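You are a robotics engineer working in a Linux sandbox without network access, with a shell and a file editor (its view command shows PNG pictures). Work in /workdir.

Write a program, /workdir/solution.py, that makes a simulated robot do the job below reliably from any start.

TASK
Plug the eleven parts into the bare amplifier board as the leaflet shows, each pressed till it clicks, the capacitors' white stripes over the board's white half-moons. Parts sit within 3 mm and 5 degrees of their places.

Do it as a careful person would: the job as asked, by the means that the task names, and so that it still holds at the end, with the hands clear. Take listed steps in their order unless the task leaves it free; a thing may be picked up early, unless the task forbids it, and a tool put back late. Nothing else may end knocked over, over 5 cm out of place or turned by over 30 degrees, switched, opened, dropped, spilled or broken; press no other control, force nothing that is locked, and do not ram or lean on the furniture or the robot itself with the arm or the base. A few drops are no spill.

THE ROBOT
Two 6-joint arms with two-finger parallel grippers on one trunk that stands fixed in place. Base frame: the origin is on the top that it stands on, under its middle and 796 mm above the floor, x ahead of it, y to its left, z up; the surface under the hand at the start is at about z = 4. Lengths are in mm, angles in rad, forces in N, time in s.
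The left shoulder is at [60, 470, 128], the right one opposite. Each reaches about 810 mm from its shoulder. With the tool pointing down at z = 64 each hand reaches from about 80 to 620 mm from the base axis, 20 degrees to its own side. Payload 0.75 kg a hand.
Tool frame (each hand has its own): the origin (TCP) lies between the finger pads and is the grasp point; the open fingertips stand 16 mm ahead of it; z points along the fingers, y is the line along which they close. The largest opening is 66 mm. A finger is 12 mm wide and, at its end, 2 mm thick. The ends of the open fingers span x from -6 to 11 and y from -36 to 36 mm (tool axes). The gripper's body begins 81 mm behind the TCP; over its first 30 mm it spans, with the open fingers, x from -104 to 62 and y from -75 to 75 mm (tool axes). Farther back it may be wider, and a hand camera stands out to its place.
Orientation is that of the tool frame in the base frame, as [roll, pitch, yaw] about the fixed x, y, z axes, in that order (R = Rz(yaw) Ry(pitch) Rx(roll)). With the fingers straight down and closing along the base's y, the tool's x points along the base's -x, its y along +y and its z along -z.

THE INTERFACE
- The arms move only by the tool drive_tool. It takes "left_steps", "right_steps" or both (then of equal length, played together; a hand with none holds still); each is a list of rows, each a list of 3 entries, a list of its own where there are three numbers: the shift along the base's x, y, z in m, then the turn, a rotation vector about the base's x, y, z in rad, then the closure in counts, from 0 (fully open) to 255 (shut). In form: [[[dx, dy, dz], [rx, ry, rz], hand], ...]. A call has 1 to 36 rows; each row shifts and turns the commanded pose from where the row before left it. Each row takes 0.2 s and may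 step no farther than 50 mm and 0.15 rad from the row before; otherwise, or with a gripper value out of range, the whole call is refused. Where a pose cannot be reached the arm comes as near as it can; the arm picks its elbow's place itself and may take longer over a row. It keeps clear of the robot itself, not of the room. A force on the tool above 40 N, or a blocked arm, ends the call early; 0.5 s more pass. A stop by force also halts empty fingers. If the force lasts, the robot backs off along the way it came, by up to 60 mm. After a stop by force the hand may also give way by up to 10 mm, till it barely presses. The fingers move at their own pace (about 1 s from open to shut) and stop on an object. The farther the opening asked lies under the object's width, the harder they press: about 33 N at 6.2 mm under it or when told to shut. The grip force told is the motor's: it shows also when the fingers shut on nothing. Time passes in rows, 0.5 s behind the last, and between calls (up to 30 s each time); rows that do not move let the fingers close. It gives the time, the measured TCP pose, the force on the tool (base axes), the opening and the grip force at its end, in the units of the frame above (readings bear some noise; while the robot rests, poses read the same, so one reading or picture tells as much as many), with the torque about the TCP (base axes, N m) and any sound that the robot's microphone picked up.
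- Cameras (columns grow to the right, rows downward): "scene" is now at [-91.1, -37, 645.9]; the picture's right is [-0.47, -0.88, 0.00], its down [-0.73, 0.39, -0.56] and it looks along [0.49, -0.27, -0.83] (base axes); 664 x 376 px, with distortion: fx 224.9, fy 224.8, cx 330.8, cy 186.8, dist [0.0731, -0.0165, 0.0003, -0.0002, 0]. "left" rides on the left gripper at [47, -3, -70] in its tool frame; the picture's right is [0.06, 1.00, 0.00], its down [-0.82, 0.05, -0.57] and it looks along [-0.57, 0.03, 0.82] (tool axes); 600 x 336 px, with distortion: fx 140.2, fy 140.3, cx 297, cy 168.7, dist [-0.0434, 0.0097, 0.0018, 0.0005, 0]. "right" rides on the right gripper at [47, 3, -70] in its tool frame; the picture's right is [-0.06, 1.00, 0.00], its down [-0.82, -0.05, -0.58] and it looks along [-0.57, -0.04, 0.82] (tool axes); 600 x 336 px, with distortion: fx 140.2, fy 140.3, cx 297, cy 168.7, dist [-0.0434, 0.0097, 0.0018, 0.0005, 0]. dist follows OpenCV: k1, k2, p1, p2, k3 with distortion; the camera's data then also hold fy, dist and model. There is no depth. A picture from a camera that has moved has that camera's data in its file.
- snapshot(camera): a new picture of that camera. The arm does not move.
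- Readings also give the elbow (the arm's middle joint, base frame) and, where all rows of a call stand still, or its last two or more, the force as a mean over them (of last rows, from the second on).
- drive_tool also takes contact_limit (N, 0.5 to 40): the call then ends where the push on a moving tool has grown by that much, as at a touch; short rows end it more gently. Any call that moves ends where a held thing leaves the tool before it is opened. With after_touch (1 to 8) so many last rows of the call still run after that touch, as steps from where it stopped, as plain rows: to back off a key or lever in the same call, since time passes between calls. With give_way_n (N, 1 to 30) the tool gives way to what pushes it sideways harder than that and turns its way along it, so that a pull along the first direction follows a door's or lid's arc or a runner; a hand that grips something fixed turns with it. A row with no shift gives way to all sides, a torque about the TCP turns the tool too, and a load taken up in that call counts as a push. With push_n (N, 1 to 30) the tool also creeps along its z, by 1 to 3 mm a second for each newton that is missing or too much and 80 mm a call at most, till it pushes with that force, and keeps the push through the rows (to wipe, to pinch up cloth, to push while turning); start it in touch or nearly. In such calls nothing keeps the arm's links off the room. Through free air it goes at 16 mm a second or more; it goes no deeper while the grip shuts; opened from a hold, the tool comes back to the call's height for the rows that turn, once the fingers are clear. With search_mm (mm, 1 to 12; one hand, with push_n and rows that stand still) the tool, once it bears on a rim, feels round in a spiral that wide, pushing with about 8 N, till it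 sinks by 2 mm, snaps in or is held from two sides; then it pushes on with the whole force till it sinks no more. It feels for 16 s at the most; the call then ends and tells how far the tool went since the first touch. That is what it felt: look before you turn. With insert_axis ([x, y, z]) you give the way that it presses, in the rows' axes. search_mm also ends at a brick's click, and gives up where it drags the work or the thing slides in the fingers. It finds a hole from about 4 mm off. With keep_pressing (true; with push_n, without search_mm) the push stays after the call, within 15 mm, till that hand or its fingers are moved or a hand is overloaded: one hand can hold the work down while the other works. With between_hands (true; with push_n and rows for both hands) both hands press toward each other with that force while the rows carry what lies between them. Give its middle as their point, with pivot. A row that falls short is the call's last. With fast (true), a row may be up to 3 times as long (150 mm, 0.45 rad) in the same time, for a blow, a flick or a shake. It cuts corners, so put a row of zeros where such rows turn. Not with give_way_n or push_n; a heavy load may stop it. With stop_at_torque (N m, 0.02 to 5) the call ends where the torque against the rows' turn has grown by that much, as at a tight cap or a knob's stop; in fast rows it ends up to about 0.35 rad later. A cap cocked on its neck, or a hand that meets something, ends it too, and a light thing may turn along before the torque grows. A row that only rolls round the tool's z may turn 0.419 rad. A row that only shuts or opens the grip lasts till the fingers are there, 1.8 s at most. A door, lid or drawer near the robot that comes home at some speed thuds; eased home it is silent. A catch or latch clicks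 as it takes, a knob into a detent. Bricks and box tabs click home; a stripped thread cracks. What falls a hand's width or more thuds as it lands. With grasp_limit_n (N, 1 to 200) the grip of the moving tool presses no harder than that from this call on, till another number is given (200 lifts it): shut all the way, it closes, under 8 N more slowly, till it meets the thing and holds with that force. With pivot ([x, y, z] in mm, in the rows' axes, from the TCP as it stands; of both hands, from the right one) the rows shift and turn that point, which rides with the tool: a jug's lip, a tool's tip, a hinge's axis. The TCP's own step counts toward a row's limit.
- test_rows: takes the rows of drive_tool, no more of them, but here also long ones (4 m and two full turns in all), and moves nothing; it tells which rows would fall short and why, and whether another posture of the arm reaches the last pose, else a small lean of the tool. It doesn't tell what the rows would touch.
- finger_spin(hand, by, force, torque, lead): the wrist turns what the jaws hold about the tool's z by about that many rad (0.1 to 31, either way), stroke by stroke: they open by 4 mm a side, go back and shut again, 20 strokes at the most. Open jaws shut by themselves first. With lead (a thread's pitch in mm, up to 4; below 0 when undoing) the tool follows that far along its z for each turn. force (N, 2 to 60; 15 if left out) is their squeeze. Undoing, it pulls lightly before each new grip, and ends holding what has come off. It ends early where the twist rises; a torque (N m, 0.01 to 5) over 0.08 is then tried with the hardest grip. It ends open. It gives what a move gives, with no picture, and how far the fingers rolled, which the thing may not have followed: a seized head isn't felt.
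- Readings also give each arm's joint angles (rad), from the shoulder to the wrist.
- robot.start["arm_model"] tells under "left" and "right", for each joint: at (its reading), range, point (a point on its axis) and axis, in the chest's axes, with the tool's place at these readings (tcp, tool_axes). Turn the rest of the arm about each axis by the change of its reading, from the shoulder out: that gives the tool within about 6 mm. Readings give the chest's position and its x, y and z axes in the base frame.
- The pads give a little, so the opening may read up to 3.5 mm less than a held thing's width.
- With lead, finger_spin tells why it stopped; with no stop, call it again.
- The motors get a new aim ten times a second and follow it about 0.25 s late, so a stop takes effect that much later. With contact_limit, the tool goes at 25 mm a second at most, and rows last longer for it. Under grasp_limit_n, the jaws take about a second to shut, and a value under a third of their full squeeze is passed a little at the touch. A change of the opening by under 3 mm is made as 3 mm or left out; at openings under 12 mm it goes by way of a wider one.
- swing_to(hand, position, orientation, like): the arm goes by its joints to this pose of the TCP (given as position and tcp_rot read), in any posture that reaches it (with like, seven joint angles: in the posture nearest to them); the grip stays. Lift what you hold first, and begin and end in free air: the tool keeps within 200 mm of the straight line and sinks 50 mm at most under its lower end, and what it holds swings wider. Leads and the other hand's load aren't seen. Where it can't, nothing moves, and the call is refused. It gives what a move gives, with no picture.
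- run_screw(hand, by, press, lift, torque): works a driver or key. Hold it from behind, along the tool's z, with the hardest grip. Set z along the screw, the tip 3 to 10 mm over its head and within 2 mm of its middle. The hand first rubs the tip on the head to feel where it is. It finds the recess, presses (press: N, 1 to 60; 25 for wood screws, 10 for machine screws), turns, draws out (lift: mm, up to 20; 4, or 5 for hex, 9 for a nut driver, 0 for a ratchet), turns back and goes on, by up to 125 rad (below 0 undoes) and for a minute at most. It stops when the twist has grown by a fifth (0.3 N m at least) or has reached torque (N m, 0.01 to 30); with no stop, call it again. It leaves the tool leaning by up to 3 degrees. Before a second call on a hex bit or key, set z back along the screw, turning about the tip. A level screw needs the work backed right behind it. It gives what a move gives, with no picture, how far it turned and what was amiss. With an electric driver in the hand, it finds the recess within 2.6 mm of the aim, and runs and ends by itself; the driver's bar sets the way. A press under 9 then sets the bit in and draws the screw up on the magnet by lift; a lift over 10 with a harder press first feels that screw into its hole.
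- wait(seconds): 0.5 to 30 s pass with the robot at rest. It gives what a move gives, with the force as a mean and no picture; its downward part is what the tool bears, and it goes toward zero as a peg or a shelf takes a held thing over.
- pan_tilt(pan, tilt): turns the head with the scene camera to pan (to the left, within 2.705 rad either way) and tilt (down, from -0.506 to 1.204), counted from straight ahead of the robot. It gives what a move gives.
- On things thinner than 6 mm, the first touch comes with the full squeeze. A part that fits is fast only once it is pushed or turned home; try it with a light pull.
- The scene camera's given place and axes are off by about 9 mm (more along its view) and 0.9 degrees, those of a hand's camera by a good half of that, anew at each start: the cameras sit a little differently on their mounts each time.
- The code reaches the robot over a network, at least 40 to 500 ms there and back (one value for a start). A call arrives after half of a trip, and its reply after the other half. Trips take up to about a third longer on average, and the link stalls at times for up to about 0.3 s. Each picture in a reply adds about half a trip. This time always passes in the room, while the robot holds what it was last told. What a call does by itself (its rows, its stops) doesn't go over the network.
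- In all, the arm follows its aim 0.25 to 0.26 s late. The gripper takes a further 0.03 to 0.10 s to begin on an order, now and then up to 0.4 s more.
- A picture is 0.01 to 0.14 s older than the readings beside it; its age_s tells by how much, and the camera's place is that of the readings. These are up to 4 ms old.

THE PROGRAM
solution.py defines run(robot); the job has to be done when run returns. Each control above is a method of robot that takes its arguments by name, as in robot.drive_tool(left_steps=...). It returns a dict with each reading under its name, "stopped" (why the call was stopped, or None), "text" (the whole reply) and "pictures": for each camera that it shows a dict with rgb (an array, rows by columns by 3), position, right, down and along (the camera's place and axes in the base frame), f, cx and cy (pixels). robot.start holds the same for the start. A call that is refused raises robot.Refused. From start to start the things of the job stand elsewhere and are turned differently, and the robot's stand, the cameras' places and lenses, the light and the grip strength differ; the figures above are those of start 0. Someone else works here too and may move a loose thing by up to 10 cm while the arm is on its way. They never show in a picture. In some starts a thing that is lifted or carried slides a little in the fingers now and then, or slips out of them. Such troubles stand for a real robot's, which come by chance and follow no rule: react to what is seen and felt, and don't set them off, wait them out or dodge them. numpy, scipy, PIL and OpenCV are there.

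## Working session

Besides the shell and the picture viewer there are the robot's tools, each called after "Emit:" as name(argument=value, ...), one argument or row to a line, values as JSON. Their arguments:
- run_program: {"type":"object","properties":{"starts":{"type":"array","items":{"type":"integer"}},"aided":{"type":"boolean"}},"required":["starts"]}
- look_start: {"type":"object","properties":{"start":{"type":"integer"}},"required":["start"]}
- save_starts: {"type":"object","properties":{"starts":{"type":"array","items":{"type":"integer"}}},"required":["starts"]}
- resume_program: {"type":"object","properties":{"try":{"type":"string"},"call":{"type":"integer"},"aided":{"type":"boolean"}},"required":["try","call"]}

Start 0 reads:
clock: 0.0
left_position: [351.0, 35.8, 219.8]
left_tcp_rot: [3.135, -0.007, 3.136]
left_force: [0.3, 0.1, -1.0]
left_moment: [0.01, -0.01, 0.04]
left_opening: 66.1
left_finger_force: 0.1
left_joint angles: [0.979, 0.733, 0.0, 0.468, 0.002, 1.951, 0.974]
left_elbow: [196.9, 266.0, 310.9]
right_position: [269.6, -229.0, 311.1]
right_tcp_rot: [-3.131, -0.01, -3.14]
right_force: [-0.4, 0.8, 0.3]
right_moment: [-0.01, -0.04, -0.01]
right_opening: 66.1
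right_finger_force: 0.0
right_joint angles: [0.855, -0.089, 0.0, 1.393, 0.0, 1.852, 0.852]
right_elbow: [81.0, -445.0, 432.1]
chest position: [-0.0, 0.2, 127.9]
chest axes: [[1.0, -0.0002, 0.0], [0.0002, 1.0, 0.0], [0.0, 0.0, 1.0]]
head pan, tilt: [-0.492, 0.976]
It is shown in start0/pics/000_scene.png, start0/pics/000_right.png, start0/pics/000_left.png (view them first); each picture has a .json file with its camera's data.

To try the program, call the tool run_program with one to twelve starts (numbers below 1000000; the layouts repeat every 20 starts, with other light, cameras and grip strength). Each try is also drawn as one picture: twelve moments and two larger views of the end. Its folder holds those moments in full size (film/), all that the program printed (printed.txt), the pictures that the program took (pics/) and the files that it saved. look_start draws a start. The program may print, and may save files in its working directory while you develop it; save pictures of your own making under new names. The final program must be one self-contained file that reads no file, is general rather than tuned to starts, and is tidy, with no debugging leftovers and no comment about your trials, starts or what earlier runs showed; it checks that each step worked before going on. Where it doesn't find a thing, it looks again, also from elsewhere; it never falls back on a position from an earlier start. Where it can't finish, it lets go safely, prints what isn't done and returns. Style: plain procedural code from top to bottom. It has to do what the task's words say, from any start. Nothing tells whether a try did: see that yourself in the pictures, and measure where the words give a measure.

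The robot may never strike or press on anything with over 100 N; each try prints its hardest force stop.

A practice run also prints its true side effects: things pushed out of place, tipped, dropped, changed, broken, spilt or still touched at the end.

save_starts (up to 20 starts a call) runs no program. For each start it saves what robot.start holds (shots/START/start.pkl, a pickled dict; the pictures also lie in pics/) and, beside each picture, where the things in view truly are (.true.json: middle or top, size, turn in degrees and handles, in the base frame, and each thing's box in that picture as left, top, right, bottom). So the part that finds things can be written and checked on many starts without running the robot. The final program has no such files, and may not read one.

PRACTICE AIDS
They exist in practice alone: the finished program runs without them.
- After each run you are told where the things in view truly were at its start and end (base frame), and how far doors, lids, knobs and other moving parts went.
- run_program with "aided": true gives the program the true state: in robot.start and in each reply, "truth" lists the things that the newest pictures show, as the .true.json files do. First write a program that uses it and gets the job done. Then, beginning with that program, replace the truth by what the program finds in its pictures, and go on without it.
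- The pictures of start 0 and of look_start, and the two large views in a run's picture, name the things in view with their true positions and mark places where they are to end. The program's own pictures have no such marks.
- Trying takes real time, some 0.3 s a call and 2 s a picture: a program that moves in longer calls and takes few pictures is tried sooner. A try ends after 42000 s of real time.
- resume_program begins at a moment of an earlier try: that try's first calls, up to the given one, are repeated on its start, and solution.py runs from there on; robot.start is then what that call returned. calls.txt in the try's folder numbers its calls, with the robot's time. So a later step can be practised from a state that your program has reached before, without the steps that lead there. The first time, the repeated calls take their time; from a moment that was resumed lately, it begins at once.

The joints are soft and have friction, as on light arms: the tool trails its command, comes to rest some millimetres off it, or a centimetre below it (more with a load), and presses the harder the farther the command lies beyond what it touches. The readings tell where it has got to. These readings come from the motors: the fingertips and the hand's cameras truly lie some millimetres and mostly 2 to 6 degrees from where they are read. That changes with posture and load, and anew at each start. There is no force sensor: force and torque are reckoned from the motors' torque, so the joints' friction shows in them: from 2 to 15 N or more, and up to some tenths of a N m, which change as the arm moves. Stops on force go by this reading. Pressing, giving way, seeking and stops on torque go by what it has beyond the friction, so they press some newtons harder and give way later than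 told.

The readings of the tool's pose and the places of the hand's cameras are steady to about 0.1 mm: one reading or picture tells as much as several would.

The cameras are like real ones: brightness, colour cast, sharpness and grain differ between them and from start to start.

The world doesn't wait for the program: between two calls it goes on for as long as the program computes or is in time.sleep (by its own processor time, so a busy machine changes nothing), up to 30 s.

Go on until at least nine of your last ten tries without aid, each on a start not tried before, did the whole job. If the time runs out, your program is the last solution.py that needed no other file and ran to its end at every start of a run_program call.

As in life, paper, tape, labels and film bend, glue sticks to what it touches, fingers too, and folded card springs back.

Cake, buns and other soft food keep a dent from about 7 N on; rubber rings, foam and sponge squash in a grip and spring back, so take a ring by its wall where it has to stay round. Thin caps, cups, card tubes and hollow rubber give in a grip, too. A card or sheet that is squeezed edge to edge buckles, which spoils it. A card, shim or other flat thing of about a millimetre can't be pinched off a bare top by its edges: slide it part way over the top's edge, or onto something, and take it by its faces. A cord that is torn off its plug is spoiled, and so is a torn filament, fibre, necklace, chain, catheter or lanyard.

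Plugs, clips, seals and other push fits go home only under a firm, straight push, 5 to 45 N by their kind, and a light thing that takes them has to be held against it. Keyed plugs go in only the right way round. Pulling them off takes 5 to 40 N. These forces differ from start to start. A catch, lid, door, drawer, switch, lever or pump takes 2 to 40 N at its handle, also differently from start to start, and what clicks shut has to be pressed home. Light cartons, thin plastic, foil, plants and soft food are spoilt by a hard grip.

```bash
cd /workdir; ls -laR . | head -50; nproc; free -g; python3 -c "import cv2, scipy, numpy; print(cv2.__version__, scipy.__version__, numpy.__version__)"; for f in start0/pics/*.json; do echo $f; cat $f; echo; done
```

```text
.:
total 16
drwxr-xr-x  4 agent agent 4096 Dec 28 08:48 .
drwxr-xr-x 22 root  root  4096 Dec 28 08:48 ..
drwxr-xr-x  2 agent agent 4096 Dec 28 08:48 pics
drwxr-xr-x  3 agent agent 4096 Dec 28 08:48 start0

./pics:
total 8
drwxr-xr-x 2 agent agent 4096 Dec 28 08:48 .
drwxr-xr-x 4 agent agent 4096 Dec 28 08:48 ..

./start0:
total 12
drwxr-xr-x 3 agent agent 4096 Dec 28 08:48 .
drwxr-xr-x 4 agent agent 4096 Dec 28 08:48 ..
drwxr-xr-x 2 agent agent 4096 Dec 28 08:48 pics

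./start0/pics:
total 1120
drwxr-xr-x 2 agent agent   4096 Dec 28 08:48 .
drwxr-xr-x 3 agent agent   4096 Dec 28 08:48 ..
-rw-r--r-- 1 agent agent    272 Jan  1  1970 000_left.json
-rw-r--r-- 1 agent agent 340845 Jan  1  1970 000_left.png
-rw-r--r-- 1 agent agent    275 Jan  1  1970 000_right.json
-rw-r--r-- 1 agent agent 316903 Jan  1  1970 000_right.png
-rw-r--r-- 1 agent agent    274 Jan  1  1970 000_scene.json
-rw-r--r-- 1 agent agent 459608 Jan  1  1970 000_scene.png
2
               total        used        free      shared  buff/cache   available
Mem:               3           0           3           0           0           3
Swap:              0           0           0
4.12.0 1.16.1 2.3.5
start0/pics/000_left.json
{"position": [303.6, 31.9, 290.8], "right": [-0.0549, 0.9985, 0.0071], "down": [0.8207, 0.0411, 0.5697], "along": [0.5686, 0.0371, -0.8218], "f": 140.2, "cx": 297.0, "cy": 168.7, "fy": 140.3, "dist": [-0.0434, 0.0097, 0.0018, 0.0005, 0], "model": "radial", "age_s": 0.013}
start0/pics/000_right.json
{"position": [222.5, -226.3, 380.9], "right": [0.057, 0.9983, -0.0127], "down": [0.8223, -0.0398, 0.5677], "along": [0.5662, -0.0428, -0.8231], "f": 140.2, "cx": 297.0, "cy": 168.7, "fy": 140.3, "dist": [-0.0434, 0.0097, 0.0018, 0.0005, 0], "model": "radial", "age_s": 0.017}
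start0/pics/000_scene.json
{"position": [-91.1, -37.0, 645.9], "right": [-0.4732, -0.8809, 0.0], "down": [-0.7298, 0.392, -0.5602], "along": [0.4935, -0.2651, -0.8284], "f": 224.9, "cx": 330.8, "cy": 186.8, "fy": 224.8, "dist": [0.0731, -0.0165, 0.0003, -0.0002, 0], "model": "radial", "age_s": 0.024}
```

View /workdir/start0/pics/000_scene.png

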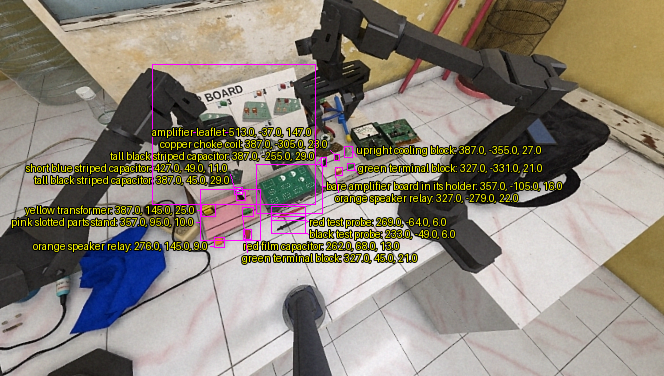

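View /workdir/start0/pics/000_right.png

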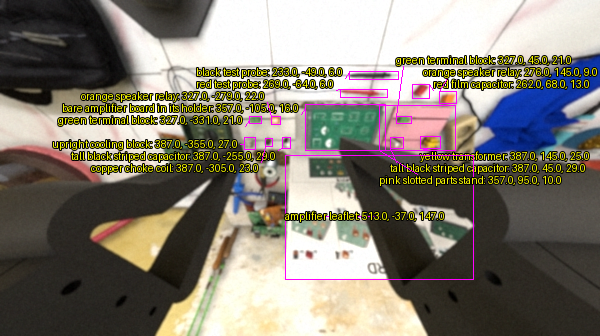

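View /workdir/start0/pics/000_left.png

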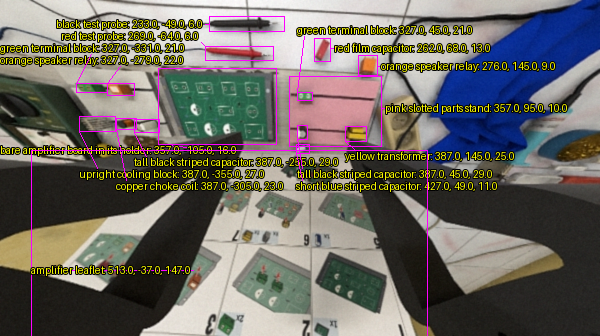

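Emit:
save_starts(
  starts=[0,1,2,3,4,5,6,7,8,9,10,11,12,13,14,15,16,17,18,19],
)

```text
shots/0: start.pkl, pics/000_scene.true.json, pics/000_right.true.json, pics/000_left.true.json
shots/1: start.pkl, pics/000_scene.true.json, pics/000_right.true.json, pics/000_left.true.json
shots/2: start.pkl, pics/000_scene.true.json, pics/000_right.true.json, pics/000_left.true.json
shots/3: start.pkl, pics/000_scene.true.json, pics/000_right.true.json, pics/000_left.true.json
shots/4: start.pkl, pics/000_scene.true.json, pics/000_right.true.json, pics/000_left.true.json
shots/5: start.pkl, pics/000_scene.true.json, pics/000_right.true.json, pics/000_left.true.json
shots/6: start.pkl, pics/000_scene.true.json, pics/000_right.true.json, pics/000_left.true.json
shots/7: start.pkl, pics/000_scene.true.json, pics/000_right.true.json, pics/000_left.true.json
shots/8: start.pkl, pics/000_scene.true.json, pics/000_right.true.json, pics/000_left.true.json
shots/9: start.pkl, pics/000_scene.true.json, pics/000_right.true.json, pics/000_left.true.json
shots/10: start.pkl, pics/000_scene.true.json, pics/000_right.true.json, pics/000_left.true.json
shots/11: start.pkl, pics/000_scene.true.json, pics/000_right.true.json, pics/000_left.true.json
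shots/12: start.pkl, pics/000_scene.true.json, pics/000_right.true.json, pics/000_left.true.json
shots/13: start.pkl, pics/000_scene.true.json, pics/000_right.true.json, pics/000_left.true.json
shots/14: start.pkl, pics/000_scene.true.json, pics/000_right.true.json, pics/000_left.true.json
shots/15: start.pkl, pics/000_scene.true.json, pics/000_right.true.json, pics/000_left.true.json
shots/16: start.pkl, pics/000_scene.true.json, pics/000_right.true.json, pics/000_left.true.json
shots/17: start.pkl, pics/000_scene.true.json, pics/000_right.true.json, pics/000_left.true.json
shots/18: start.pkl, pics/000_scene.true.json, pics/000_right.true.json, pics/000_left.true.json
shots/19: start.pkl, pics/000_scene.true.json, pics/000_right.true.json, pics/000_left.true.json
```

Emit:
look_start(
  start=1,
)

```text
clock: 0.0
left_position: [343.8, 75.6, 218.1]
left_tcp_rot: [3.128, -0.009, 3.135]
left_force: [0.4, 0.7, -0.4]
left_moment: [-0.03, 0.01, 0.02]
left_opening: 66.0
left_finger_force: 0.1
left_joint angles: [0.948, 0.492, 0.0, 0.897, 0.0, 1.77, 0.939]
left_elbow: [174.1, 312.2, 364.0]
right_position: [307.3, -173.4, 287.4]
right_tcp_rot: [-3.129, -0.009, -3.138]
right_force: [1.1, 0.1, 0.4]
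right_moment: [0.01, 0.0, 0.03]
right_opening: 66.0
right_finger_force: 0.1
right_joint angles: [0.876, 0.127, 0.0, 1.211, 0.0, 1.819, 0.873]
right_elbow: [121.9, -394.8, 418.1]
chest position: [0.1, 0.0, 128.0]
chest axes: [[1.0, 0.0, 0.0], [0.0, 1.0, 0.0], [0.0, 0.0, 1.0]]
head pan, tilt: [-0.499, 1.031]
pictures: runs/002_start1/pics/000_scene.png, runs/002_start1/pics/000_right.png, runs/002_start1/pics/000_left.png
```

```bash
cd /workdir; ls -la shots/0 shots/0/pics; cat shots/0/pics/000_scene.true.json; echo; python3 -c "
import pickle
d=pickle.load(open('shots/0/start.pkl','rb'))
for k,v in d.items():
    if k=='pictures':
        for c,p in v.items(): print(c,{a:(b if a!='rgb' else b.shape) for a,b in p.items()})
    else: print(k,v)
"
```

```text
shots/0:
total 1932
drwxr-xr-x  3 agent agent    4096 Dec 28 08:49 .
drwxr-xr-x 22 agent agent    4096 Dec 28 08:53 ..
drwxr-xr-x  2 agent agent    4096 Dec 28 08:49 pics
-rw-r--r--  1 agent agent 1963600 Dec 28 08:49 start.pkl

shots/0/pics:
total 1096
drwxr-xr-x 2 agent agent   4096 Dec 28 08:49 .
drwxr-xr-x 3 agent agent   4096 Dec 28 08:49 ..
-rw-r--r-- 1 agent agent    272 Jan  1  1970 000_left.json
-rw-r--r-- 1 agent agent 327201 Jan  1  1970 000_left.png
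-rw-r--r-- 1 agent agent   2852 Jan  1  1970 000_left.true.json
-rw-r--r-- 1 agent agent    275 Jan  1  1970 000_right.json
-rw-r--r-- 1 agent agent 304915 Jan  1  1970 000_right.png
-rw-r--r-- 1 agent agent   2834 Jan  1  1970 000_right.true.json
-rw-r--r-- 1 agent agent    274 Jan  1  1970 000_scene.json
-rw-r--r-- 1 agent agent 454224 Jan  1  1970 000_scene.png
-rw-r--r-- 1 agent agent   2869 Jan  1  1970 000_scene.true.json
{"time_s": 0.0, "things": [{"name": "bare amplifier board in its holder", "centre": [357.0, -105.0, 16.0], "size": [192.0, 122.0, 23.0], "yaw": -90.0, "tilt": 0, "foot_top_z": [4.0, 27.0], "box": [256, 164, 322, 213]}, {"name": "yellow transformer", "centre": [387.0, 145.0, 25.0], "size": [30.0, 24.0, 30.0], "yaw": -90.0, "tilt": 0, "foot_top_z": [10.0, 40.0], "box": [201, 204, 215, 216]}, {"name": "tall black striped capacitor", "centre": [387.0, -255.0, 29.0], "size": [18.0, 18.0, 37.0], "yaw": 90.0, "tilt": 0, "foot_top_z": [10.0, 47.0], "box": [321, 157, 326, 166]}, {"name": "tall black striped capacitor", "centre": [387.0, 45.0, 29.0], "size": [18.0, 18.0, 37.0], "yaw": -90.0, "tilt": 0, "foot_top_z": [10.0, 47.0], "box": [236, 191, 245, 200]}, {"name": "upright cooling block", "centre": [387.0, -355.0, 27.0], "size": [17.0, 22.0, 34.0], "yaw": -90.0, "tilt": 0, "foot_top_z": [10.0, 44.0], "box": [344, 146, 352, 157]}, {"name": "copper choke coil", "centre": [387.0, -305.0, 23.0], "size": [16.0, 16.0, 25.0], "yaw": -90.0, "tilt": 0, "foot_top_z": [10.0, 35.0], "box": [334, 154, 339, 160]}, {"name": "red film capacitor", "centre": [262.0, 68.0, 13.0], "size": [23.0, 12.0, 25.0], "yaw": -25.0, "tilt": 180, "foot_top_z": [0.0, 25.0], "box": [243, 229, 251, 239]}, {"name": "short blue striped capacitor", "centre": [427.0, 49.0, 11.0], "size": [13.0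, 13.0, 28.0], "yaw": 116.0, "tilt": 90, "foot_top_z": [4.0, 17.0], "box": [234, 187, 242, 194]}, {"name": "orange speaker relay", "centre": [276.0, 145.0, 9.0], "size": [19.0, 16.0, 24.0], "yaw": 88.0, "tilt": 75, "foot_top_z": [-1.0, 20.0], "box": [214, 237, 224, 247]}, {"name": "orange speaker relay", "centre": [327.0, -279.0, 22.0], "size": [19.0, 16.0, 24.0], "yaw": -90.0, "tilt": 0, "foot_top_z": [10.0, 34.0], "box": [335, 167, 342, 175]}, {"name": "green terminal block", "centre": [327.0, 45.0, 21.0], "size": [24.0, 12.0, 22.0], "yaw": -90.0, "tilt": 0, "foot_top_z": [10.0, 32.0], "box": [242, 207, 253, 216]}, {"name": "green terminal block", "centre": [327.0, -331.0, 21.0], "size": [24.0, 12.0, 22.0], "yaw": -90.0, "tilt": 0, "foot_top_z": [10.0, 32.0], "box": [347, 163, 354, 170]}, {"name": "amplifier leaflet", "centre": [513.0, -37.0, 147.0], "size": [420.0, 145.0, 287.0], "yaw": -90.0, "tilt": 0, "foot_top_z": [4.0, 291.0], "box": [152, 64, 315, 204]}, {"name": "pink slotted parts stand", "centre": [357.0, 95.0, 10.0], "size": [150.0, 116.0, 12.0], "yaw": -90.0, "tilt": 0, "foot_top_z": [4.0, 16.0], "box": [200, 189, 260, 240]}, {"name": "red test probe", "centre": [269.0, -64.0, 6.0], "size": [112.0, 14.0, 14.0], "yaw": 87.0, "tilt": 2, "foot_top_z": [-3.0, 15.0], "box": [271, 206, 305, 220]}, {"name": "black test probe", "centre": [233.0, -49.0, 6.0], "size": [112.0, 14.0, 14.0], "yaw": 91.0, "tilt": 2, "foot_top_z": [-3.0, 15.0], "box": [271, 216, 305, 233]}]}
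stopped None
text clock: 0.0
left_position: [351.0, 35.8, 219.8]
left_tcp_rot: [3.135, -0.007, 3.136]
left_force: [0.3, 0.1, -1.0]
left_moment: [0.01, -0.01, 0.04]
left_opening: 66.1
left_finger_force: 0.1
left_joint angles: [0.979, 0.733, 0.0, 0.468, 0.002, 1.951, 0.974]
left_elbow: [196.9, 266.0, 310.9]
right_position: [269.6, -229.0, 311.1]
right_tcp_rot: [-3.131, -0.01, -3.14]
right_force: [-0.4, 0.8, 0.3]
right_moment: [-0.01, -0.04, -0.01]
right_opening: 66.1
right_finger_force: 0.0
right_joint angles: [0.855, -0.089, 0.0, 1.393, 0.0, 1.852, 0.852]
right_elbow: [81.0, -445.0, 432.1]
chest position: [-0.0, 0.2, 127.9]
chest axes: [[1.0, -0.0002, 0.0], [0.0002, 1.0, 0.0], [0.0, 0.0, 1.0]]
head pan, tilt: [-0.492, 0.976]
clock 0.0
left_position [351.0, 35.8, 219.8]
left_tcp_rot [3.135, -0.007, 3.136]
left_force [0.3, 0.1, -1.0]
left_moment [0.01, -0.01, 0.04]
left_opening 66.1
left_finger_force 0.1
left_joint angles [0.979, 0.733, 0.0, 0.468, 0.002, 1.951, 0.974]
left_elbow [196.9, 266.0, 310.9]
right_position [269.6, -229.0, 311.1]
right_tcp_rot [-3.131, -0.01, -3.14]
right_force [-0.4, 0.8, 0.3]
right_moment [-0.01, -0.04, -0.01]
right_opening 66.1
right_finger_force 0.0
right_joint angles [0.855, -0.089, 0.0, 1.393, 0.0, 1.852, 0.852]
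right_elbow [81.0, -445.0, 432.1]
chest position [-0.0, 0.2, 127.9]
chest axes [[1.0, -0.0002, 0.0], [0.0002, 1.0, 0.0], [0.0, 0.0, 1.0]]
head pan, tilt [-0.492, 0.976]
scene {'position': array([-91.1, -37. , 645.9]), 'right': array([-0.4732, -0.8809,  0.    ]), 'down': array([-0.7298,  0.392 , -0.5602]), 'along': array([ 0.4935, -0.2651, -0.8284]), 'f': 224.9, 'cx': 330.8, 'cy': 186.8, 'fy': 224.8, 'dist': array([ 0.0731, -0.0165,  0.0003, -0.0002,  0.    ]), 'model': 'radial', 'age_s': 0.024, 'rgb': (376, 664, 3)}
right {'position': array([ 222.5, -226.3,  380.9]), 'right': array([ 0.057 ,  0.9983, -0.0127]), 'down': array([ 0.8223, -0.0398,  0.5677]), 'along': array([ 0.5662, -0.0428, -0.8231]), 'f': 140.2, 'cx': 297.0, 'cy': 168.7, 'fy': 140.3, 'dist': array([-0.0434,  0.0097,  0.0018,  0.0005,  0.    ]), 'model': 'radial', 'age_s': 0.017, 'rgb': (336, 600, 3)}
left {'position': array([303.6,  31.9, 290.8]), 'right': array([-0.0549,  0.9985,  0.0071]), 'down': array([0.8207, 0.0411, 0.5697]), 'along': array([ 0.5686,  0.0371, -0.8218]), 'f': 140.2, 'cx': 297.0, 'cy': 168.7, 'fy': 140.3, 'dist': array([-0.0434,  0.0097,  0.0018,  0.0005,  0.    ]), 'model': 'radial', 'age_s': 0.013, 'rgb': (336, 600, 3)}
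arm_model {'left': {'at': [0.97965, 0.73339, 0.00017, 0.4674, 0.00244, 1.95145, 0.97424], 'range': [[-3.05433, 3.05433], [-1.81514, 1.22173], [0.0, 0.0], [0.03491, 3.10669], [-3.05433, 3.05433], [-1.8326, 2.19911], [-3.05433, 3.05433]], 'point': [[60.0, 470.0, -48.0], [60.0, 470.0, 0.0], [60.0, 470.0, 0.0], [196.6, 266.5, 183.0], [300.5, 111.7, 255.3], [352.4, 34.3, 291.5], [351.6, 35.1, 186.8]], 'axis': [[0.0, 0.0, -1.0], [0.8303, 0.5573, 0.0], [0.0, 0.0, 0.0], [0.8303, 0.5573, 0.0], [-0.5196, 0.7741, -0.3616], [0.8308, 0.5566, -0.0022], [0.0078, -0.0076, 0.9999]], 'slides': [False, False, False, False, False, False, False], 'tcp': [351.0, 35.8, 91.8], 'tool_axes': [[-1.0, 0.0056, 0.007], [0.0056, 1.0, 0.0076], [-0.007, 0.0076, -0.9999]]}, 'right': {'at': [0.85469, -0.08831, 0.0, 1.39365, 0.00052, 1.85179, 0.85207], 'range': [[-3.05433, 3.05433], [-1.81514, 1.22173], [0.0, 0.0], [0.03491, 3.10669], [-3.05433, 3.05433], [-1.8326, 2.19911], [-3.05433, 3.05433]], 'point': [[60.0, -470.0, -48.0], [60.0, -470.0, 0.0], [60.0, -470.0, 0.0], [81.6, -445.2, 304.1], [208.3, -299.6, 356.6], [271.6, -226.8, 382.8], [270.5, -228.0, 278.1]], 'axis': [[0.0, 0.0, 1.0], [-0.7544, 0.6564, 0.0], [0.0, 0.0, 0.0], [-0.7544, 0.6564, 0.0], [0.6334, 0.728, 0.2624], [-0.7545, 0.6563, 0.0005], [-0.0106, -0.0113, -0.9999]], 'slides': [False, False, False, False, False, False, False], 'tcp': [269.6, -229.1, 183.1], 'tool_axes': [[-1.0, -0.002, 0.0098], [-0.0021, 0.9999, -0.0113], [-0.0098, -0.0113, -0.9999]]}}
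```

View /workdir/runs/002_start1/pics/000_scene.png

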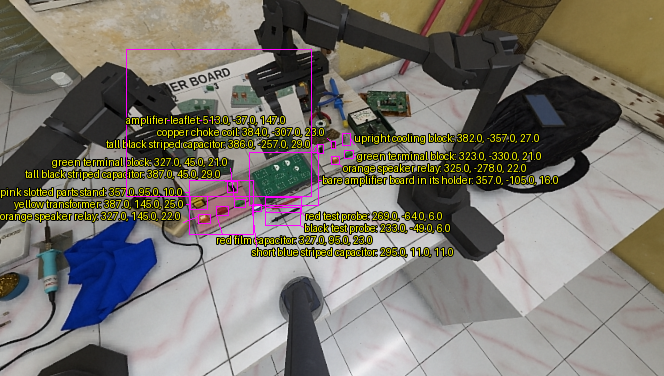

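```bash
cd /workdir; python3 -c "
import json,pickle
for s in range(20):
    th={}
    for c in ['scene','left','right']:
        for t in json.load(open(f'shots/{s}/pics/000_{c}.true.json'))['things']:
            th[(t['name'],tuple(t['centre']))]=t
    d=pickle.load(open(f'shots/{s}/start.pkl','rb'))
    print('---',s,d['left_position'],d['right_position'],d['head pan, tilt'])
    for k in sorted(th):
        t=th[k]
        print('  %-36s'%t['name'],t['centre'],t['yaw'],t['tilt'],t['foot_top_z'], {a:b for a,b in t.items() if a not in ('name','centre','size','yaw','tilt','foot_top_z','box')} or '')
"
```

```text
--- 0 [351.0, 35.8, 219.8] [269.6, -229.0, 311.1] [-0.492, 0.976]
  amplifier leaflet                    [513.0, -37.0, 147.0] -90.0 0 [4.0, 291.0] 
  bare amplifier board in its holder   [357.0, -105.0, 16.0] -90.0 0 [4.0, 27.0] 
  black test probe                     [233.0, -49.0, 6.0] 91.0 2 [-3.0, 15.0] 
  copper choke coil                    [387.0, -305.0, 23.0] -90.0 0 [10.0, 35.0] 
  green terminal block                 [327.0, -331.0, 21.0] -90.0 0 [10.0, 32.0] 
  green terminal block                 [327.0, 45.0, 21.0] -90.0 0 [10.0, 32.0] 
  orange speaker relay                 [276.0, 145.0, 9.0] 88.0 75 [-1.0, 20.0] 
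  orange speaker relay                 [327.0, -279.0, 22.0] -90.0 0 [10.0, 34.0] 
  pink slotted parts stand             [357.0, 95.0, 10.0] -90.0 0 [4.0, 16.0] 
  red film capacitor                   [262.0, 68.0, 13.0] -25.0 180 [0.0, 25.0] 
  red test probe                       [269.0, -64.0, 6.0] 87.0 2 [-3.0, 15.0] 
  short blue striped capacitor         [427.0, 49.0, 11.0] 116.0 90 [4.0, 17.0] 
  tall black striped capacitor         [387.0, -255.0, 29.0] 90.0 0 [10.0, 47.0] 
  tall black striped capacitor         [387.0, 45.0, 29.0] -90.0 0 [10.0, 47.0] 
  upright cooling block                [387.0, -355.0, 27.0] -90.0 0 [10.0, 44.0] 
  yellow transformer                   [387.0, 145.0, 25.0] -90.0 0 [10.0, 40.0] 
--- 1 [343.8, 75.6, 218.1] [307.3, -173.4, 287.4] [-0.499, 1.031]
  amplifier leaflet                    [513.0, -37.0, 147.0] -90.0 0 [4.0, 291.0] 
  bare amplifier board in its holder   [357.0, -105.0, 16.0] -90.0 0 [4.0, 27.0] 
  black test probe                     [233.0, -49.0, 6.0] 91.0 2 [-3.0, 15.0] 
  copper choke coil                    [384.0, -307.0, 23.0] -93.0 0 [10.0, 35.0] 
  green terminal block                 [323.0, -330.0, 21.0] -93.0 0 [10.0, 32.0] 
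  green terminal block                 [327.0, 45.0, 21.0] -90.0 0 [10.0, 32.0] 
  orange speaker relay                 [325.0, -278.0, 22.0] -93.0 0 [10.0, 34.0] 
  orange speaker relay                 [327.0, 145.0, 22.0] -90.0 0 [10.0, 34.0] 
  pink slotted parts stand             [357.0, 95.0, 10.0] -90.0 0 [4.0, 16.0] 
  red film capacitor                   [327.0, 95.0, 23.0] -90.0 0 [10.0, 35.0] 
  red test probe                       [269.0, -64.0, 6.0] 87.0 2 [-3.0, 15.0] 
  short blue striped capacitor         [295.0, 11.0, 11.0] 90.0 90 [4.0, 17.0] 
  tall black striped capacitor         [386.0, -257.0, 29.0] 87.0 0 [10.0, 47.0] 
  tall black striped capacitor         [387.0, 45.0, 29.0] -90.0 0 [10.0, 47.0] 
  upright cooling block                [382.0, -357.0, 27.0] -93.0 0 [10.0, 44.0] 
  yellow transformer                   [387.0, 145.0, 25.0] -90.0 0 [10.0, 40.0] 
--- 2 [281.5, 64.6, 269.8] [304.3, -179.0, 293.8] [-0.414, 1.087]
  amplifier leaflet                    [513.0, -37.0, 147.0] -90.0 0 [4.0, 291.0] 
  bare amplifier board in its holder   [357.0, -105.0, 16.0] -90.0 0 [4.0, 27.0] 
  black test probe                     [233.0, -49.0, 6.0] 91.0 2 [-3.0, 15.0] 
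  copper choke coil                    [387.0, -305.0, 23.0] -90.0 0 [10.0, 35.0] 
  green terminal block                 [327.0, -331.0, 21.0] -90.0 0 [10.0, 32.0] 
  green terminal block                 [327.0, 45.0, 21.0] -90.0 0 [10.0, 32.0] 
  orange speaker relay                 [327.0, -279.0, 22.0] -90.0 0 [10.0, 34.0] 
  orange speaker relay                 [327.0, 145.0, 22.0] -90.0 0 [10.0, 34.0] 
  pink slotted parts stand             [357.0, 95.0, 10.0] -90.0 0 [4.0, 16.0] 
  red film capacitor                   [327.0, 95.0, 23.0] -90.0 0 [10.0, 35.0] 
  red test probe                       [269.0, -64.0, 6.0] 87.0 2 [-3.0, 15.0] 
  short blue striped capacitor         [387.0, 95.0, 24.0] 90.0 0 [10.0, 38.0] 
  tall black striped capacitor         [282.0, 85.0, 12.0] -125.0 99 [0.0, 24.0] 
  tall black striped capacitor         [387.0, -255.0, 29.0] 90.0 0 [10.0, 47.0] 
  upright cooling block                [387.0, -355.0, 27.0] -90.0 0 [10.0, 44.0] 
  yellow transformer                   [387.0, 145.0, 25.0] -90.0 0 [10.0, 40.0] 
--- 3 [287.8, 10.1, 217.8] [383.9, -375.4, 262.1] [-0.63, 1.031]
  bare amplifier board in its holder   [357.0, -205.0, 16.0] -90.0 0 [4.0, 27.0] 
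  black test probe                     [233.0, -149.0, 6.0] 91.0 2 [-3.0, 15.0] 
  copper choke coil                    [379.0, -400.0, 23.0] -91.0 0 [10.0, 35.0] 
  green terminal block                 [319.0, -425.0, 21.0] -91.0 0 [10.0, 32.0] 
  green terminal block                 [327.0, -55.0, 21.0] -90.0 0 [10.0, 32.0] 
  orange speaker relay                 [320.0, -373.0, 22.0] -91.0 0 [10.0, 34.0] 
  orange speaker relay                 [327.0, 45.0, 22.0] -90.0 0 [10.0, 34.0] 
  pink slotted parts stand             [357.0, -5.0, 10.0] -90.0 0 [4.0, 16.0] 
  red film capacitor                   [269.0, 32.0, 13.0] -99.0 180 [0.0, 25.0] 
  short blue striped capacitor         [239.0, -8.0, 7.0] 82.0 90 [0.0, 13.0] 
  solder spool                         [471.0, -395.0, 26.0] -65.0 0 [4.0, 48.0] 
  tall black striped capacitor         [380.0, -350.0, 29.0] 89.0 0 [10.0, 47.0] 
  tall black striped capacitor         [387.0, -55.0, 29.0] -90.0 0 [10.0, 47.0] 
  upright cooling block                [379.0, -450.0, 27.0] -91.0 0 [10.0, 44.0] 
  white slotted parts stand            [349.0, -400.0, 10.0] -91.0 0 [4.0, 16.0] 
  yellow transformer                   [387.0, 45.0, 25.0] -90.0 0 [10.0, 40.0] 
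--- 4 [347.6, 56.0, 217.3] [429.8, -395.1, 253.4] [-0.154, 1.058]
  amplifier leaflet                    [513.0, -37.0, 147.0] -90.0 0 [4.0, 291.0] 
  bare amplifier board in its holder   [357.0, -105.0, 16.0] -90.0 0 [4.0, 27.0] 
  copper choke coil                    [390.0, -310.0, 23.0] -90.0 0 [10.0, 35.0] 
  green terminal block                 [286.0, 71.0, 10.0] 95.0 90 [4.0, 16.0] 
  green terminal block                 [330.0, -336.0, 21.0] -90.0 0 [10.0, 32.0] Traceback (most recent call last):
  File "<string>", line 12, in <module>
    print('  %-36s'%t['name'],t['centre'],t['yaw'],t['tilt'],t['foot_top_z'], {a:b for a,b in t.items() if a not in ('name','centre','size','yaw','tilt','foot_top_z','box')} or '')
                                          ~^^^^^^^
KeyError: 'yaw'
```

```bash
cd /workdir; python3 -c "
import json,pickle
for s in range(4,20):
    th={}
    for c in ['scene','left','right']:
        for t in json.load(open(f'shots/{s}/pics/000_{c}.true.json'))['things']:
            th[(t['name'],tuple(t['centre']))]=t
    d=pickle.load(open(f'shots/{s}/start.pkl','rb'))
    print('---',s,d['left_position'],d['right_position'],d['head pan, tilt'])
    for k in sorted(th):
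        t=th[k]
        print('  %-20s'%t['name'][:20],*[int(v) for v in t['centre']],'|',t.get('yaw'),t.get('tilt'), {a:b for a,b in t.items() if a not in ('name','centre','size','yaw','tilt','foot_top_z','box')} or '')
"
```

```text
--- 4 [347.6, 56.0, 217.3] [429.8, -395.1, 253.4] [-0.154, 1.058]
  amplifier leaflet    513 -37 147 | -90.0 0 
  bare amplifier board 357 -105 16 | -90.0 0 
  copper choke coil    390 -310 23 | -90.0 0 
  green terminal block 286 71 10 | 95.0 90 
  green terminal block 330 -336 21 | -90.0 0 
  multimeter range dia 363 -453 42 | None None {'handles': [[363.0, -453.0, 47.0]], 'moves': 'turns', 'axis': [0.0, 0.0, 1.0], 'pivot': [363.0, -453.0, 36.0], 'now': 0.0, 'shut_open': [-120.0, 80.0]}
  multimeter zero knob 387 -496 42 | None None {'moves': 'turns', 'axis': [0.0, 0.0, 1.0], 'pivot': [387.0, -496.0, 36.0], 'now': -60.0, 'shut_open': [-90.0, 90.0]}
  orange speaker relay 327 145 22 | -90.0 0 
  orange speaker relay 329 -284 22 | -90.0 0 
  pink slotted parts s 357 95 10 | -90.0 0 
  red film capacitor   332 5 10 | -103.0 90 
  short blue striped c 385 11 10 | -101.0 90 
  tall black striped c 387 45 29 | -90.0 0 
  tall black striped c 389 -260 29 | 90.0 0 
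  upright cooling bloc 390 -360 27 | -90.0 0 
  yellow transformer   274 27 12 | -105.0 90 
--- 5 [342.2, 85.0, 218.2] [361.5, -208.4, 219.4] [0.0, 0.799]
  amplifier leaflet    513 -37 147 | -90.0 0 
  bare amplifier board 357 -105 16 | -90.0 0 
  copper choke coil    387 -305 23 | -90.0 0 
  green terminal block 327 -331 21 | -90.0 0 
  green terminal block 327 45 21 | -90.0 0 
  orange speaker relay 327 -279 22 | -90.0 0 
  orange speaker relay 327 145 22 | -90.0 0 
  pink slotted parts s 357 95 10 | -90.0 0 
  red film capacitor   327 95 23 | -90.0 0 
  short blue striped c 388 11 10 | -97.0 90 
  solder spool         471 -295 26 | -65.0 0 
  tall black striped c 245 53 9 | 0.0 90 
  tall black striped c 387 -255 29 | 90.0 0 
  upright cooling bloc 387 -355 27 | -90.0 0 
  white slotted parts  357 -305 10 | -90.0 0 
  yellow transformer   387 145 25 | -90.0 0 
--- 6 [351.3, 34.3, 220.5] [299.5, -187.8, 291.3] [-0.398, 0.937]
  amplifier leaflet    513 -37 147 | -90.0 0 
  bare amplifier board 357 -105 16 | -90.0 0 
  black test probe     233 -49 6 | 91.0 2 
  copper choke coil    387 -305 23 | -90.0 0 
  green terminal block 327 -331 21 | -90.0 0 
  green terminal block 327 45 21 | -90.0 0 
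  orange speaker relay 327 -279 22 | -90.0 0 
  orange speaker relay 327 145 22 | -90.0 0 
  pink slotted parts s 357 95 10 | -90.0 0 
  red film capacitor   279 67 8 | 179.0 90 
  red test probe       269 -64 6 | 87.0 2 
  short blue striped c 387 95 24 | 90.0 0 
  tall black striped c 387 -255 29 | 90.0 0 
  tall black striped c 387 45 29 | -90.0 0 
  upright cooling bloc 387 -355 27 | -90.0 0 
  yellow transformer   387 145 25 | -90.0 0 
--- 7 [287.8, 18.2, 218.2] [367.5, -283.0, 244.6] [-0.04, 0.855]
  bare amplifier board 357 -155 16 | -90.0 0 
  black test probe     233 -99 6 | 91.0 2 
  copper choke coil    385 -347 23 | -84.0 0 
  green terminal block 327 -5 21 | -90.0 0 
  green terminal block 328 -379 21 | -84.0 0 
  orange speaker relay 323 -327 22 | -84.0 0 
  orange speaker relay 327 64 22 | -83.0 0 
  pink slotted parts s 357 45 10 | -90.0 0 
  red film capacitor   427 -13 12 | -90.0 69 
  red test probe       269 -114 6 | 87.0 2 
  short blue striped c 243 29 7 | 108.0 90 
  tall black striped c 380 -298 29 | 96.0 0 
  tall black striped c 387 -5 29 | -90.0 0 
  upright cooling bloc 390 -397 27 | -84.0 0 
  white slotted parts  355 -350 10 | -84.0 0 
  yellow transformer   387 95 25 | -90.0 0 Traceback (most recent call last):
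  File "<string>", line 7, in <module>
    th[(t['name'],tuple(t['centre']))]=t
                        ~^^^^^^^^^^
KeyError: 'centre'
```

```bash
cd /workdir; python3 -c "
import json,pickle
for s in range(8,20):
    th={}
    for c in ['scene','left','right']:
        for t in json.load(open(f'shots/{s}/pics/000_{c}.true.json'))['things']:
            th[(t['name'],tuple(t.get('centre',[0,0,0])))]=t
    d=pickle.load(open(f'shots/{s}/start.pkl','rb'))
    print('---',s,d['left_position'],d['right_position'],d['head pan, tilt'])
    for k in sorted(th):
        t=th[k]
        if 'probe' in t['name']: continue
        print('  %-20s'%t['name'][:20],*[int(v) for v in t.get('centre',[])],'|',t.get('yaw'),t.get('tilt'), {a:b for a,b in t.items() if a not in ('name','centre','size','yaw','tilt','foot_top_z','box')} or '')
"
```

```text
--- 8 [395.3, 469.5, 203.3] [264.2, -324.7, 351.0] [-0.59, 0.979]
  bare amplifier board 357 -205 16 | -90.0 0 
  blue rag             329 280 15 | None None {'corners': [[418.0, 320.0, 23.0], [225.0, 386.0, 4.0], [216.0, 247.0, 15.0], [434.0, 212.0, 16.0]], 'top_z': 53.0, 'own_corners': [[360.0, 342.0, 1.0], [444.0, 224.0, 21.0], [342.0, 255.0, 38.0], [225.0, 386.0, 4.0]], 'lies_open': 0.27}
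  copper choke coil    387 -402 23 | -90.0 0 
  green terminal block 296 -89 10 | -18.0 90 
  green terminal block 327 -429 21 | -90.0 0 
  orange speaker relay 327 -377 22 | -90.0 0 
  orange speaker relay 328 -19 22 | 90.0 0 
  red film capacitor   283 55 9 | -92.0 105 
  short blue striped c 239 18 7 | 147.0 90 
  soldering iron cord  273 303 9 | None None {'corners': [[471.0, 136.0, 33.0], [265.0, 578.0, 3.0], [218.0, 532.0, 3.0], [241.0, 82.0, 3.0]], 'top_z': 51.0}
  soldering iron rest  | -90.0 None {'top': [425.0, 400.0, 3.0]}
  tall black striped c 386 -352 29 | 90.0 0 
  tall black striped c 387 -55 29 | -90.0 0 
  teal soldering iron  419 400 19 | 0.0 7 
  upright cooling bloc 387 -452 27 | -90.0 0 
  yellow transformer   387 45 25 | -90.0 0 
--- 9 [350.6, 35.9, 217.3] [358.4, -213.9, 219.8] [0.108, 1.148]
  amplifier leaflet    513 -37 147 | -90.0 0 
  bare amplifier board 357 -105 16 | -90.0 0 
  copper choke coil    387 -305 23 | -90.0 0 
  green terminal block 283 123 9 | -90.0 106 
  green terminal block 327 -331 21 | -90.0 0 
  orange speaker relay 272 65 8 | -179.0 90 
  orange speaker relay 327 -279 22 | -90.0 0 
  pink slotted parts s 357 95 10 | -90.0 0 
  red film capacitor   327 95 23 | -90.0 0 
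  short blue striped c 363 10 11 | -7.0 90 
  solder spool         471 -295 26 | -65.0 0 
  tall black striped c 387 -255 29 | 90.0 0 
  tall black striped c 387 45 29 | -90.0 0 
  upright cooling bloc 387 -355 27 | -90.0 0 
  white slotted parts  357 -305 10 | -90.0 0 
  yellow transformer   387 145 25 | -90.0 0 
--- 10 [277.3, 78.8, 274.1] [296.1, -193.1, 305.9] [-0.274, 1.018]
  amplifier leaflet    513 -37 147 | -90.0 0 
  bare amplifier board 357 -105 16 | -90.0 0 
  copper choke coil    387 -305 23 | -90.0 0 
  green terminal block 327 -331 21 | -90.0 0 
  green terminal block 327 45 21 | -90.0 0 
  orange speaker relay 327 -279 22 | -90.0 0 
  orange speaker relay 327 145 22 | -90.0 0 
  pink slotted parts s 357 95 10 | -90.0 0 
  red film capacitor   281 89 9 | -113.0 100 
  short blue striped c 420 12 11 | -3.0 90 
  tall black striped c 387 -255 29 | 90.0 0 
  tall black striped c 387 45 29 | -90.0 0 
  upright cooling bloc 387 -355 27 | -90.0 0 
  yellow transformer   387 145 25 | -90.0 0 
--- 11 [340.0, 93.4, 218.1] [335.7, -248.4, 247.4] [-0.403, 0.944]
  amplifier leaflet    513 -37 147 | -90.0 0 
  bare amplifier board 359 -96 16 | -92.0 0 
  copper choke coil    387 -305 23 | -90.0 0 
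  cream power strip    409 253 17 | -147.0 0 
  green terminal block 327 -331 21 | -90.0 0 
  green terminal block 327 45 21 | -90.0 0 
  orange speaker relay 259 105 8 | -22.0 90 
  orange speaker relay 327 -279 22 | -90.0 0 
  pink slotted parts s 357 95 10 | -90.0 0 
  red film capacitor   327 95 23 | -90.0 0 
  short blue striped c 429 76 11 | -80.0 90 
  tall black striped c 227 71 9 | 164.0 90 
  tall black striped c 387 -255 29 | 90.0 0 
  upright cooling bloc 387 -355 27 | -90.0 0 
  white slotted parts  357 -305 10 | -90.0 0 
  yellow transformer   387 145 25 | -90.0 0 
--- 12 [284.8, 46.5, 263.6] [342.0, -239.1, 220.0] [-0.274, 0.901]
  bare amplifier board 357 -105 16 | -90.0 0 
  blue test lead       265 -363 3 | None None {'corners': [[318.0, -513.0, 24.0], [266.0, -120.0, 4.0], [266.0, -120.0, 4.0], [231.0, -515.0, 1.0]], 'top_z': 24.0}
  copper choke coil    387 -305 23 | -90.0 0 
  green terminal block 323 40 21 | -91.0 0 
  green terminal block 327 -331 21 | -90.0 0 
  orange speaker relay 326 140 22 | -91.0 0 
  orange speaker relay 327 -279 22 | -90.0 0 
  pink slotted parts s 354 89 10 | -91.0 0 
  red film capacitor   324 90 23 | -91.0 0 
  short blue striped c 384 88 24 | 89.0 0 
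  solder spool         471 -295 26 | -65.0 0 
  tall black striped c 383 38 29 | -91.0 0 
  tall black striped c 387 -255 29 | 90.0 0 
  upright cooling bloc 387 -355 27 | -90.0 0 
  white slotted parts  357 -305 10 | -90.0 0 
  yellow transformer   386 138 25 | -91.0 0 
--- 13 [287.4, 18.9, 217.6] [407.4, -433.3, 275.5] [-0.517, 1.14]
  bare amplifier board 357 -155 16 | -90.0 0 
  copper choke coil    387 -355 23 | -90.0 0 
  green terminal block 327 -381 21 | -90.0 0 
  green terminal block 327 -5 21 | -90.0 0 
  multimeter range dia 363 -503 42 | None None {'handles': [[363.0, -503.0, 47.0]], 'moves': 'turns', 'axis': [0.0, 0.0, 1.0], 'pivot': [363.0, -503.0, 36.0], 'now': 0.0, 'shut_open': [-120.0, 80.0]}
  orange speaker relay 327 -329 22 | -90.0 0 
  orange speaker relay 327 95 22 | -90.0 0 
  pink slotted parts s 357 45 10 | -90.0 0 
  red film capacitor   268 65 6 | 87.0 90 
  short blue striped c 277 17 8 | 128.0 77 
  tall black striped c 387 -305 29 | 90.0 0 
  tall black striped c 387 -5 29 | -90.0 0 
  upright cooling bloc 387 -405 27 | -90.0 0 
  yellow transformer   387 95 25 | -90.0 0 
--- 14 [348.1, 53.8, 218.0] [300.8, -185.7, 253.2] [-0.009, 0.969]
  amplifier leaflet    513 -37 147 | -90.0 0 
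  bare amplifier board 357 -105 16 | -90.0 0 
  copper choke coil    387 -305 23 | -90.0 0 
  green terminal block 327 -331 21 | -90.0 0 
  green terminal block 327 45 21 | -90.0 0 
  orange speaker relay 327 -279 22 | -90.0 0 
  orange speaker relay 327 145 22 | -90.0 0 
  pink slotted parts s 357 95 10 | -90.0 0 
  red film capacitor   327 95 23 | -90.0 0 
  short blue striped c 390 12 11 | 3.0 90 
  tall black striped c 387 -255 29 | 90.0 0 
  tall black striped c 387 45 29 | -90.0 0 
  upright cooling bloc 387 -355 27 | -90.0 0 
  yellow transformer   387 145 25 | -90.0 0 
--- 15 [286.3, 38.0, 260.2] [276.1, -221.2, 322.2] [-0.335, 0.859]
  amplifier leaflet    513 -37 147 | -90.0 0 
  bare amplifier board 357 -105 16 | -90.0 0 
  copper choke coil    383 -304 23 | -88.0 0 
  green terminal block 272 23 11 | -90.0 180 
  green terminal block 324 -332 21 | -88.0 0 
  orange speaker relay 322 -280 22 | -88.0 0 
  orange speaker relay 327 145 22 | -90.0 0 
  pink slotted parts s 357 95 10 | -90.0 0 
  red film capacitor   327 95 23 | -90.0 0 
  short blue striped c 387 95 24 | 90.0 0 
  tall black striped c 381 -254 29 | 92.0 0 
  tall black striped c 414 10 13 | -110.0 90 
  upright cooling bloc 385 -354 27 | -88.0 0 
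  yellow transformer   387 145 25 | -90.0 0 
--- 16 [287.1, 20.3, 217.6] [303.3, -181.1, 263.8] [-0.489, 0.867]
  amplifier leaflet    513 -37 147 | -90.0 0 
  bare amplifier board 357 -105 16 | -90.0 0 
  copper choke coil    387 -305 23 | -90.0 0 
  green terminal block 327 -331 21 | -90.0 0 
  green terminal block 327 45 21 | -90.0 0 
  orange speaker relay 327 -279 22 | -90.0 0 
  orange speaker relay 327 145 22 | -90.0 0 
  pink slotted parts s 357 95 10 | -90.0 0 
  red film capacitor   271 39 13 | -102.0 180 
  short blue striped c 355 12 11 | 4.0 90 
  tall black striped c 387 -255 29 | 90.0 0 
  tall black striped c 387 45 29 | -90.0 0 
  upright cooling bloc 387 -355 27 | -90.0 0 
  yellow transformer   387 145 25 | -90.0 0 
--- 17 [289.0, 8.7, 217.9] [271.3, -227.0, 309.3] [-0.323, 1.122]
  amplifier leaflet    513 -87 147 | -90.0 0 
  bare amplifier board 357 -155 16 | -90.0 0 
  copper choke coil    387 -355 23 | -90.0 0 
  green terminal block 282 -46 9 | 123.0 78 
  green terminal block 327 -381 21 | -90.0 0 
  orange speaker relay 327 -329 22 | -90.0 0 
  orange speaker relay 327 95 22 | -90.0 0 
  pink slotted parts s 357 45 10 | -90.0 0 
  red film capacitor   327 45 23 | -90.0 0 
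  short blue striped c 387 45 24 | 90.0 0 
  tall black striped c 228 37 9 | -173.0 90 
  tall black striped c 387 -305 29 | 90.0 0 
  upright cooling bloc 387 -405 27 | -90.0 0 
  yellow transformer   387 95 25 | -90.0 0 
--- 18 [343.5, 75.9, 218.3] [350.5, -299.1, 279.0] [-0.229, 0.997]
  amplifier leaflet    513 -37 147 | -90.0 0 
  bare amplifier board 361 -115 16 | -90.0 0 
  copper choke coil    387 -305 23 | -90.0 0 
  green terminal block 327 -331 21 | -90.0 0 
  green terminal block 327 45 21 | -90.0 0 
  orange speaker relay 327 -279 22 | -90.0 0 
  orange speaker relay 327 145 22 | -90.0 0 
  pink slotted parts s 357 95 10 | -90.0 0 
  red film capacitor   327 95 23 | -90.0 0 
  short blue striped c 253 102 7 | -16.0 90 
  tall black striped c 239 33 9 | 0.0 90 
  tall black striped c 387 -255 29 | 90.0 0 
  upright cooling bloc 387 -355 27 | -90.0 0 
  white slotted parts  357 -305 10 | -90.0 0 
  yellow transformer   387 145 25 | -90.0 0 
--- 19 [349.3, 46.4, 217.4] [358.7, -212.8, 219.8] [0.044, 0.813]
  amplifier leaflet    513 -37 147 | -90.0 0 
  bare amplifier board 357 -105 16 | -90.0 0 
  copper choke coil    378 -298 23 | -90.0 0 
  green terminal block 281 29 6 | -80.0 90 
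  green terminal block 318 -324 21 | -90.0 0 
  orange speaker relay 318 -272 22 | -90.0 0 
  orange speaker relay 327 145 22 | -90.0 0 
  pink slotted parts s 357 95 10 | -90.0 0 
  red film capacitor   327 95 23 | -90.0 0 
  short blue striped c 358 5 11 | -10.0 90 
  solder spool         471 -295 26 | -65.0 0 
  tall black striped c 378 -248 29 | 90.0 0 
  tall black striped c 387 45 29 | -90.0 0 
  upright cooling bloc 378 -348 27 | -90.0 0 
  white slotted parts  348 -298 10 | -90.0 0 
  yellow transformer   387 145 25 | -90.0 0 
```

```bash
cd /workdir; mkdir -p v; cat > crop.py <<'E'
import sys
from PIL import Image
f=sys.argv[1]; x0,y0,x1,y1=map(int,sys.argv[2:6]); s=float(sys.argv[6]); out=sys.argv[7]
im=Image.open(f).crop((x0,y0,x1,y1)); im=im.resize((int(im.width*s),int(im.height*s)),Image.BICUBIC); im.save(out)
E
python3 crop.py shots/0/pics/000_left.png 0 0 600 336 2.5 v/a.png; python3 crop.py shots/5/pics/000_scene.png 200 60 520 290 4 v/b.png
```

```text
(no output)
```

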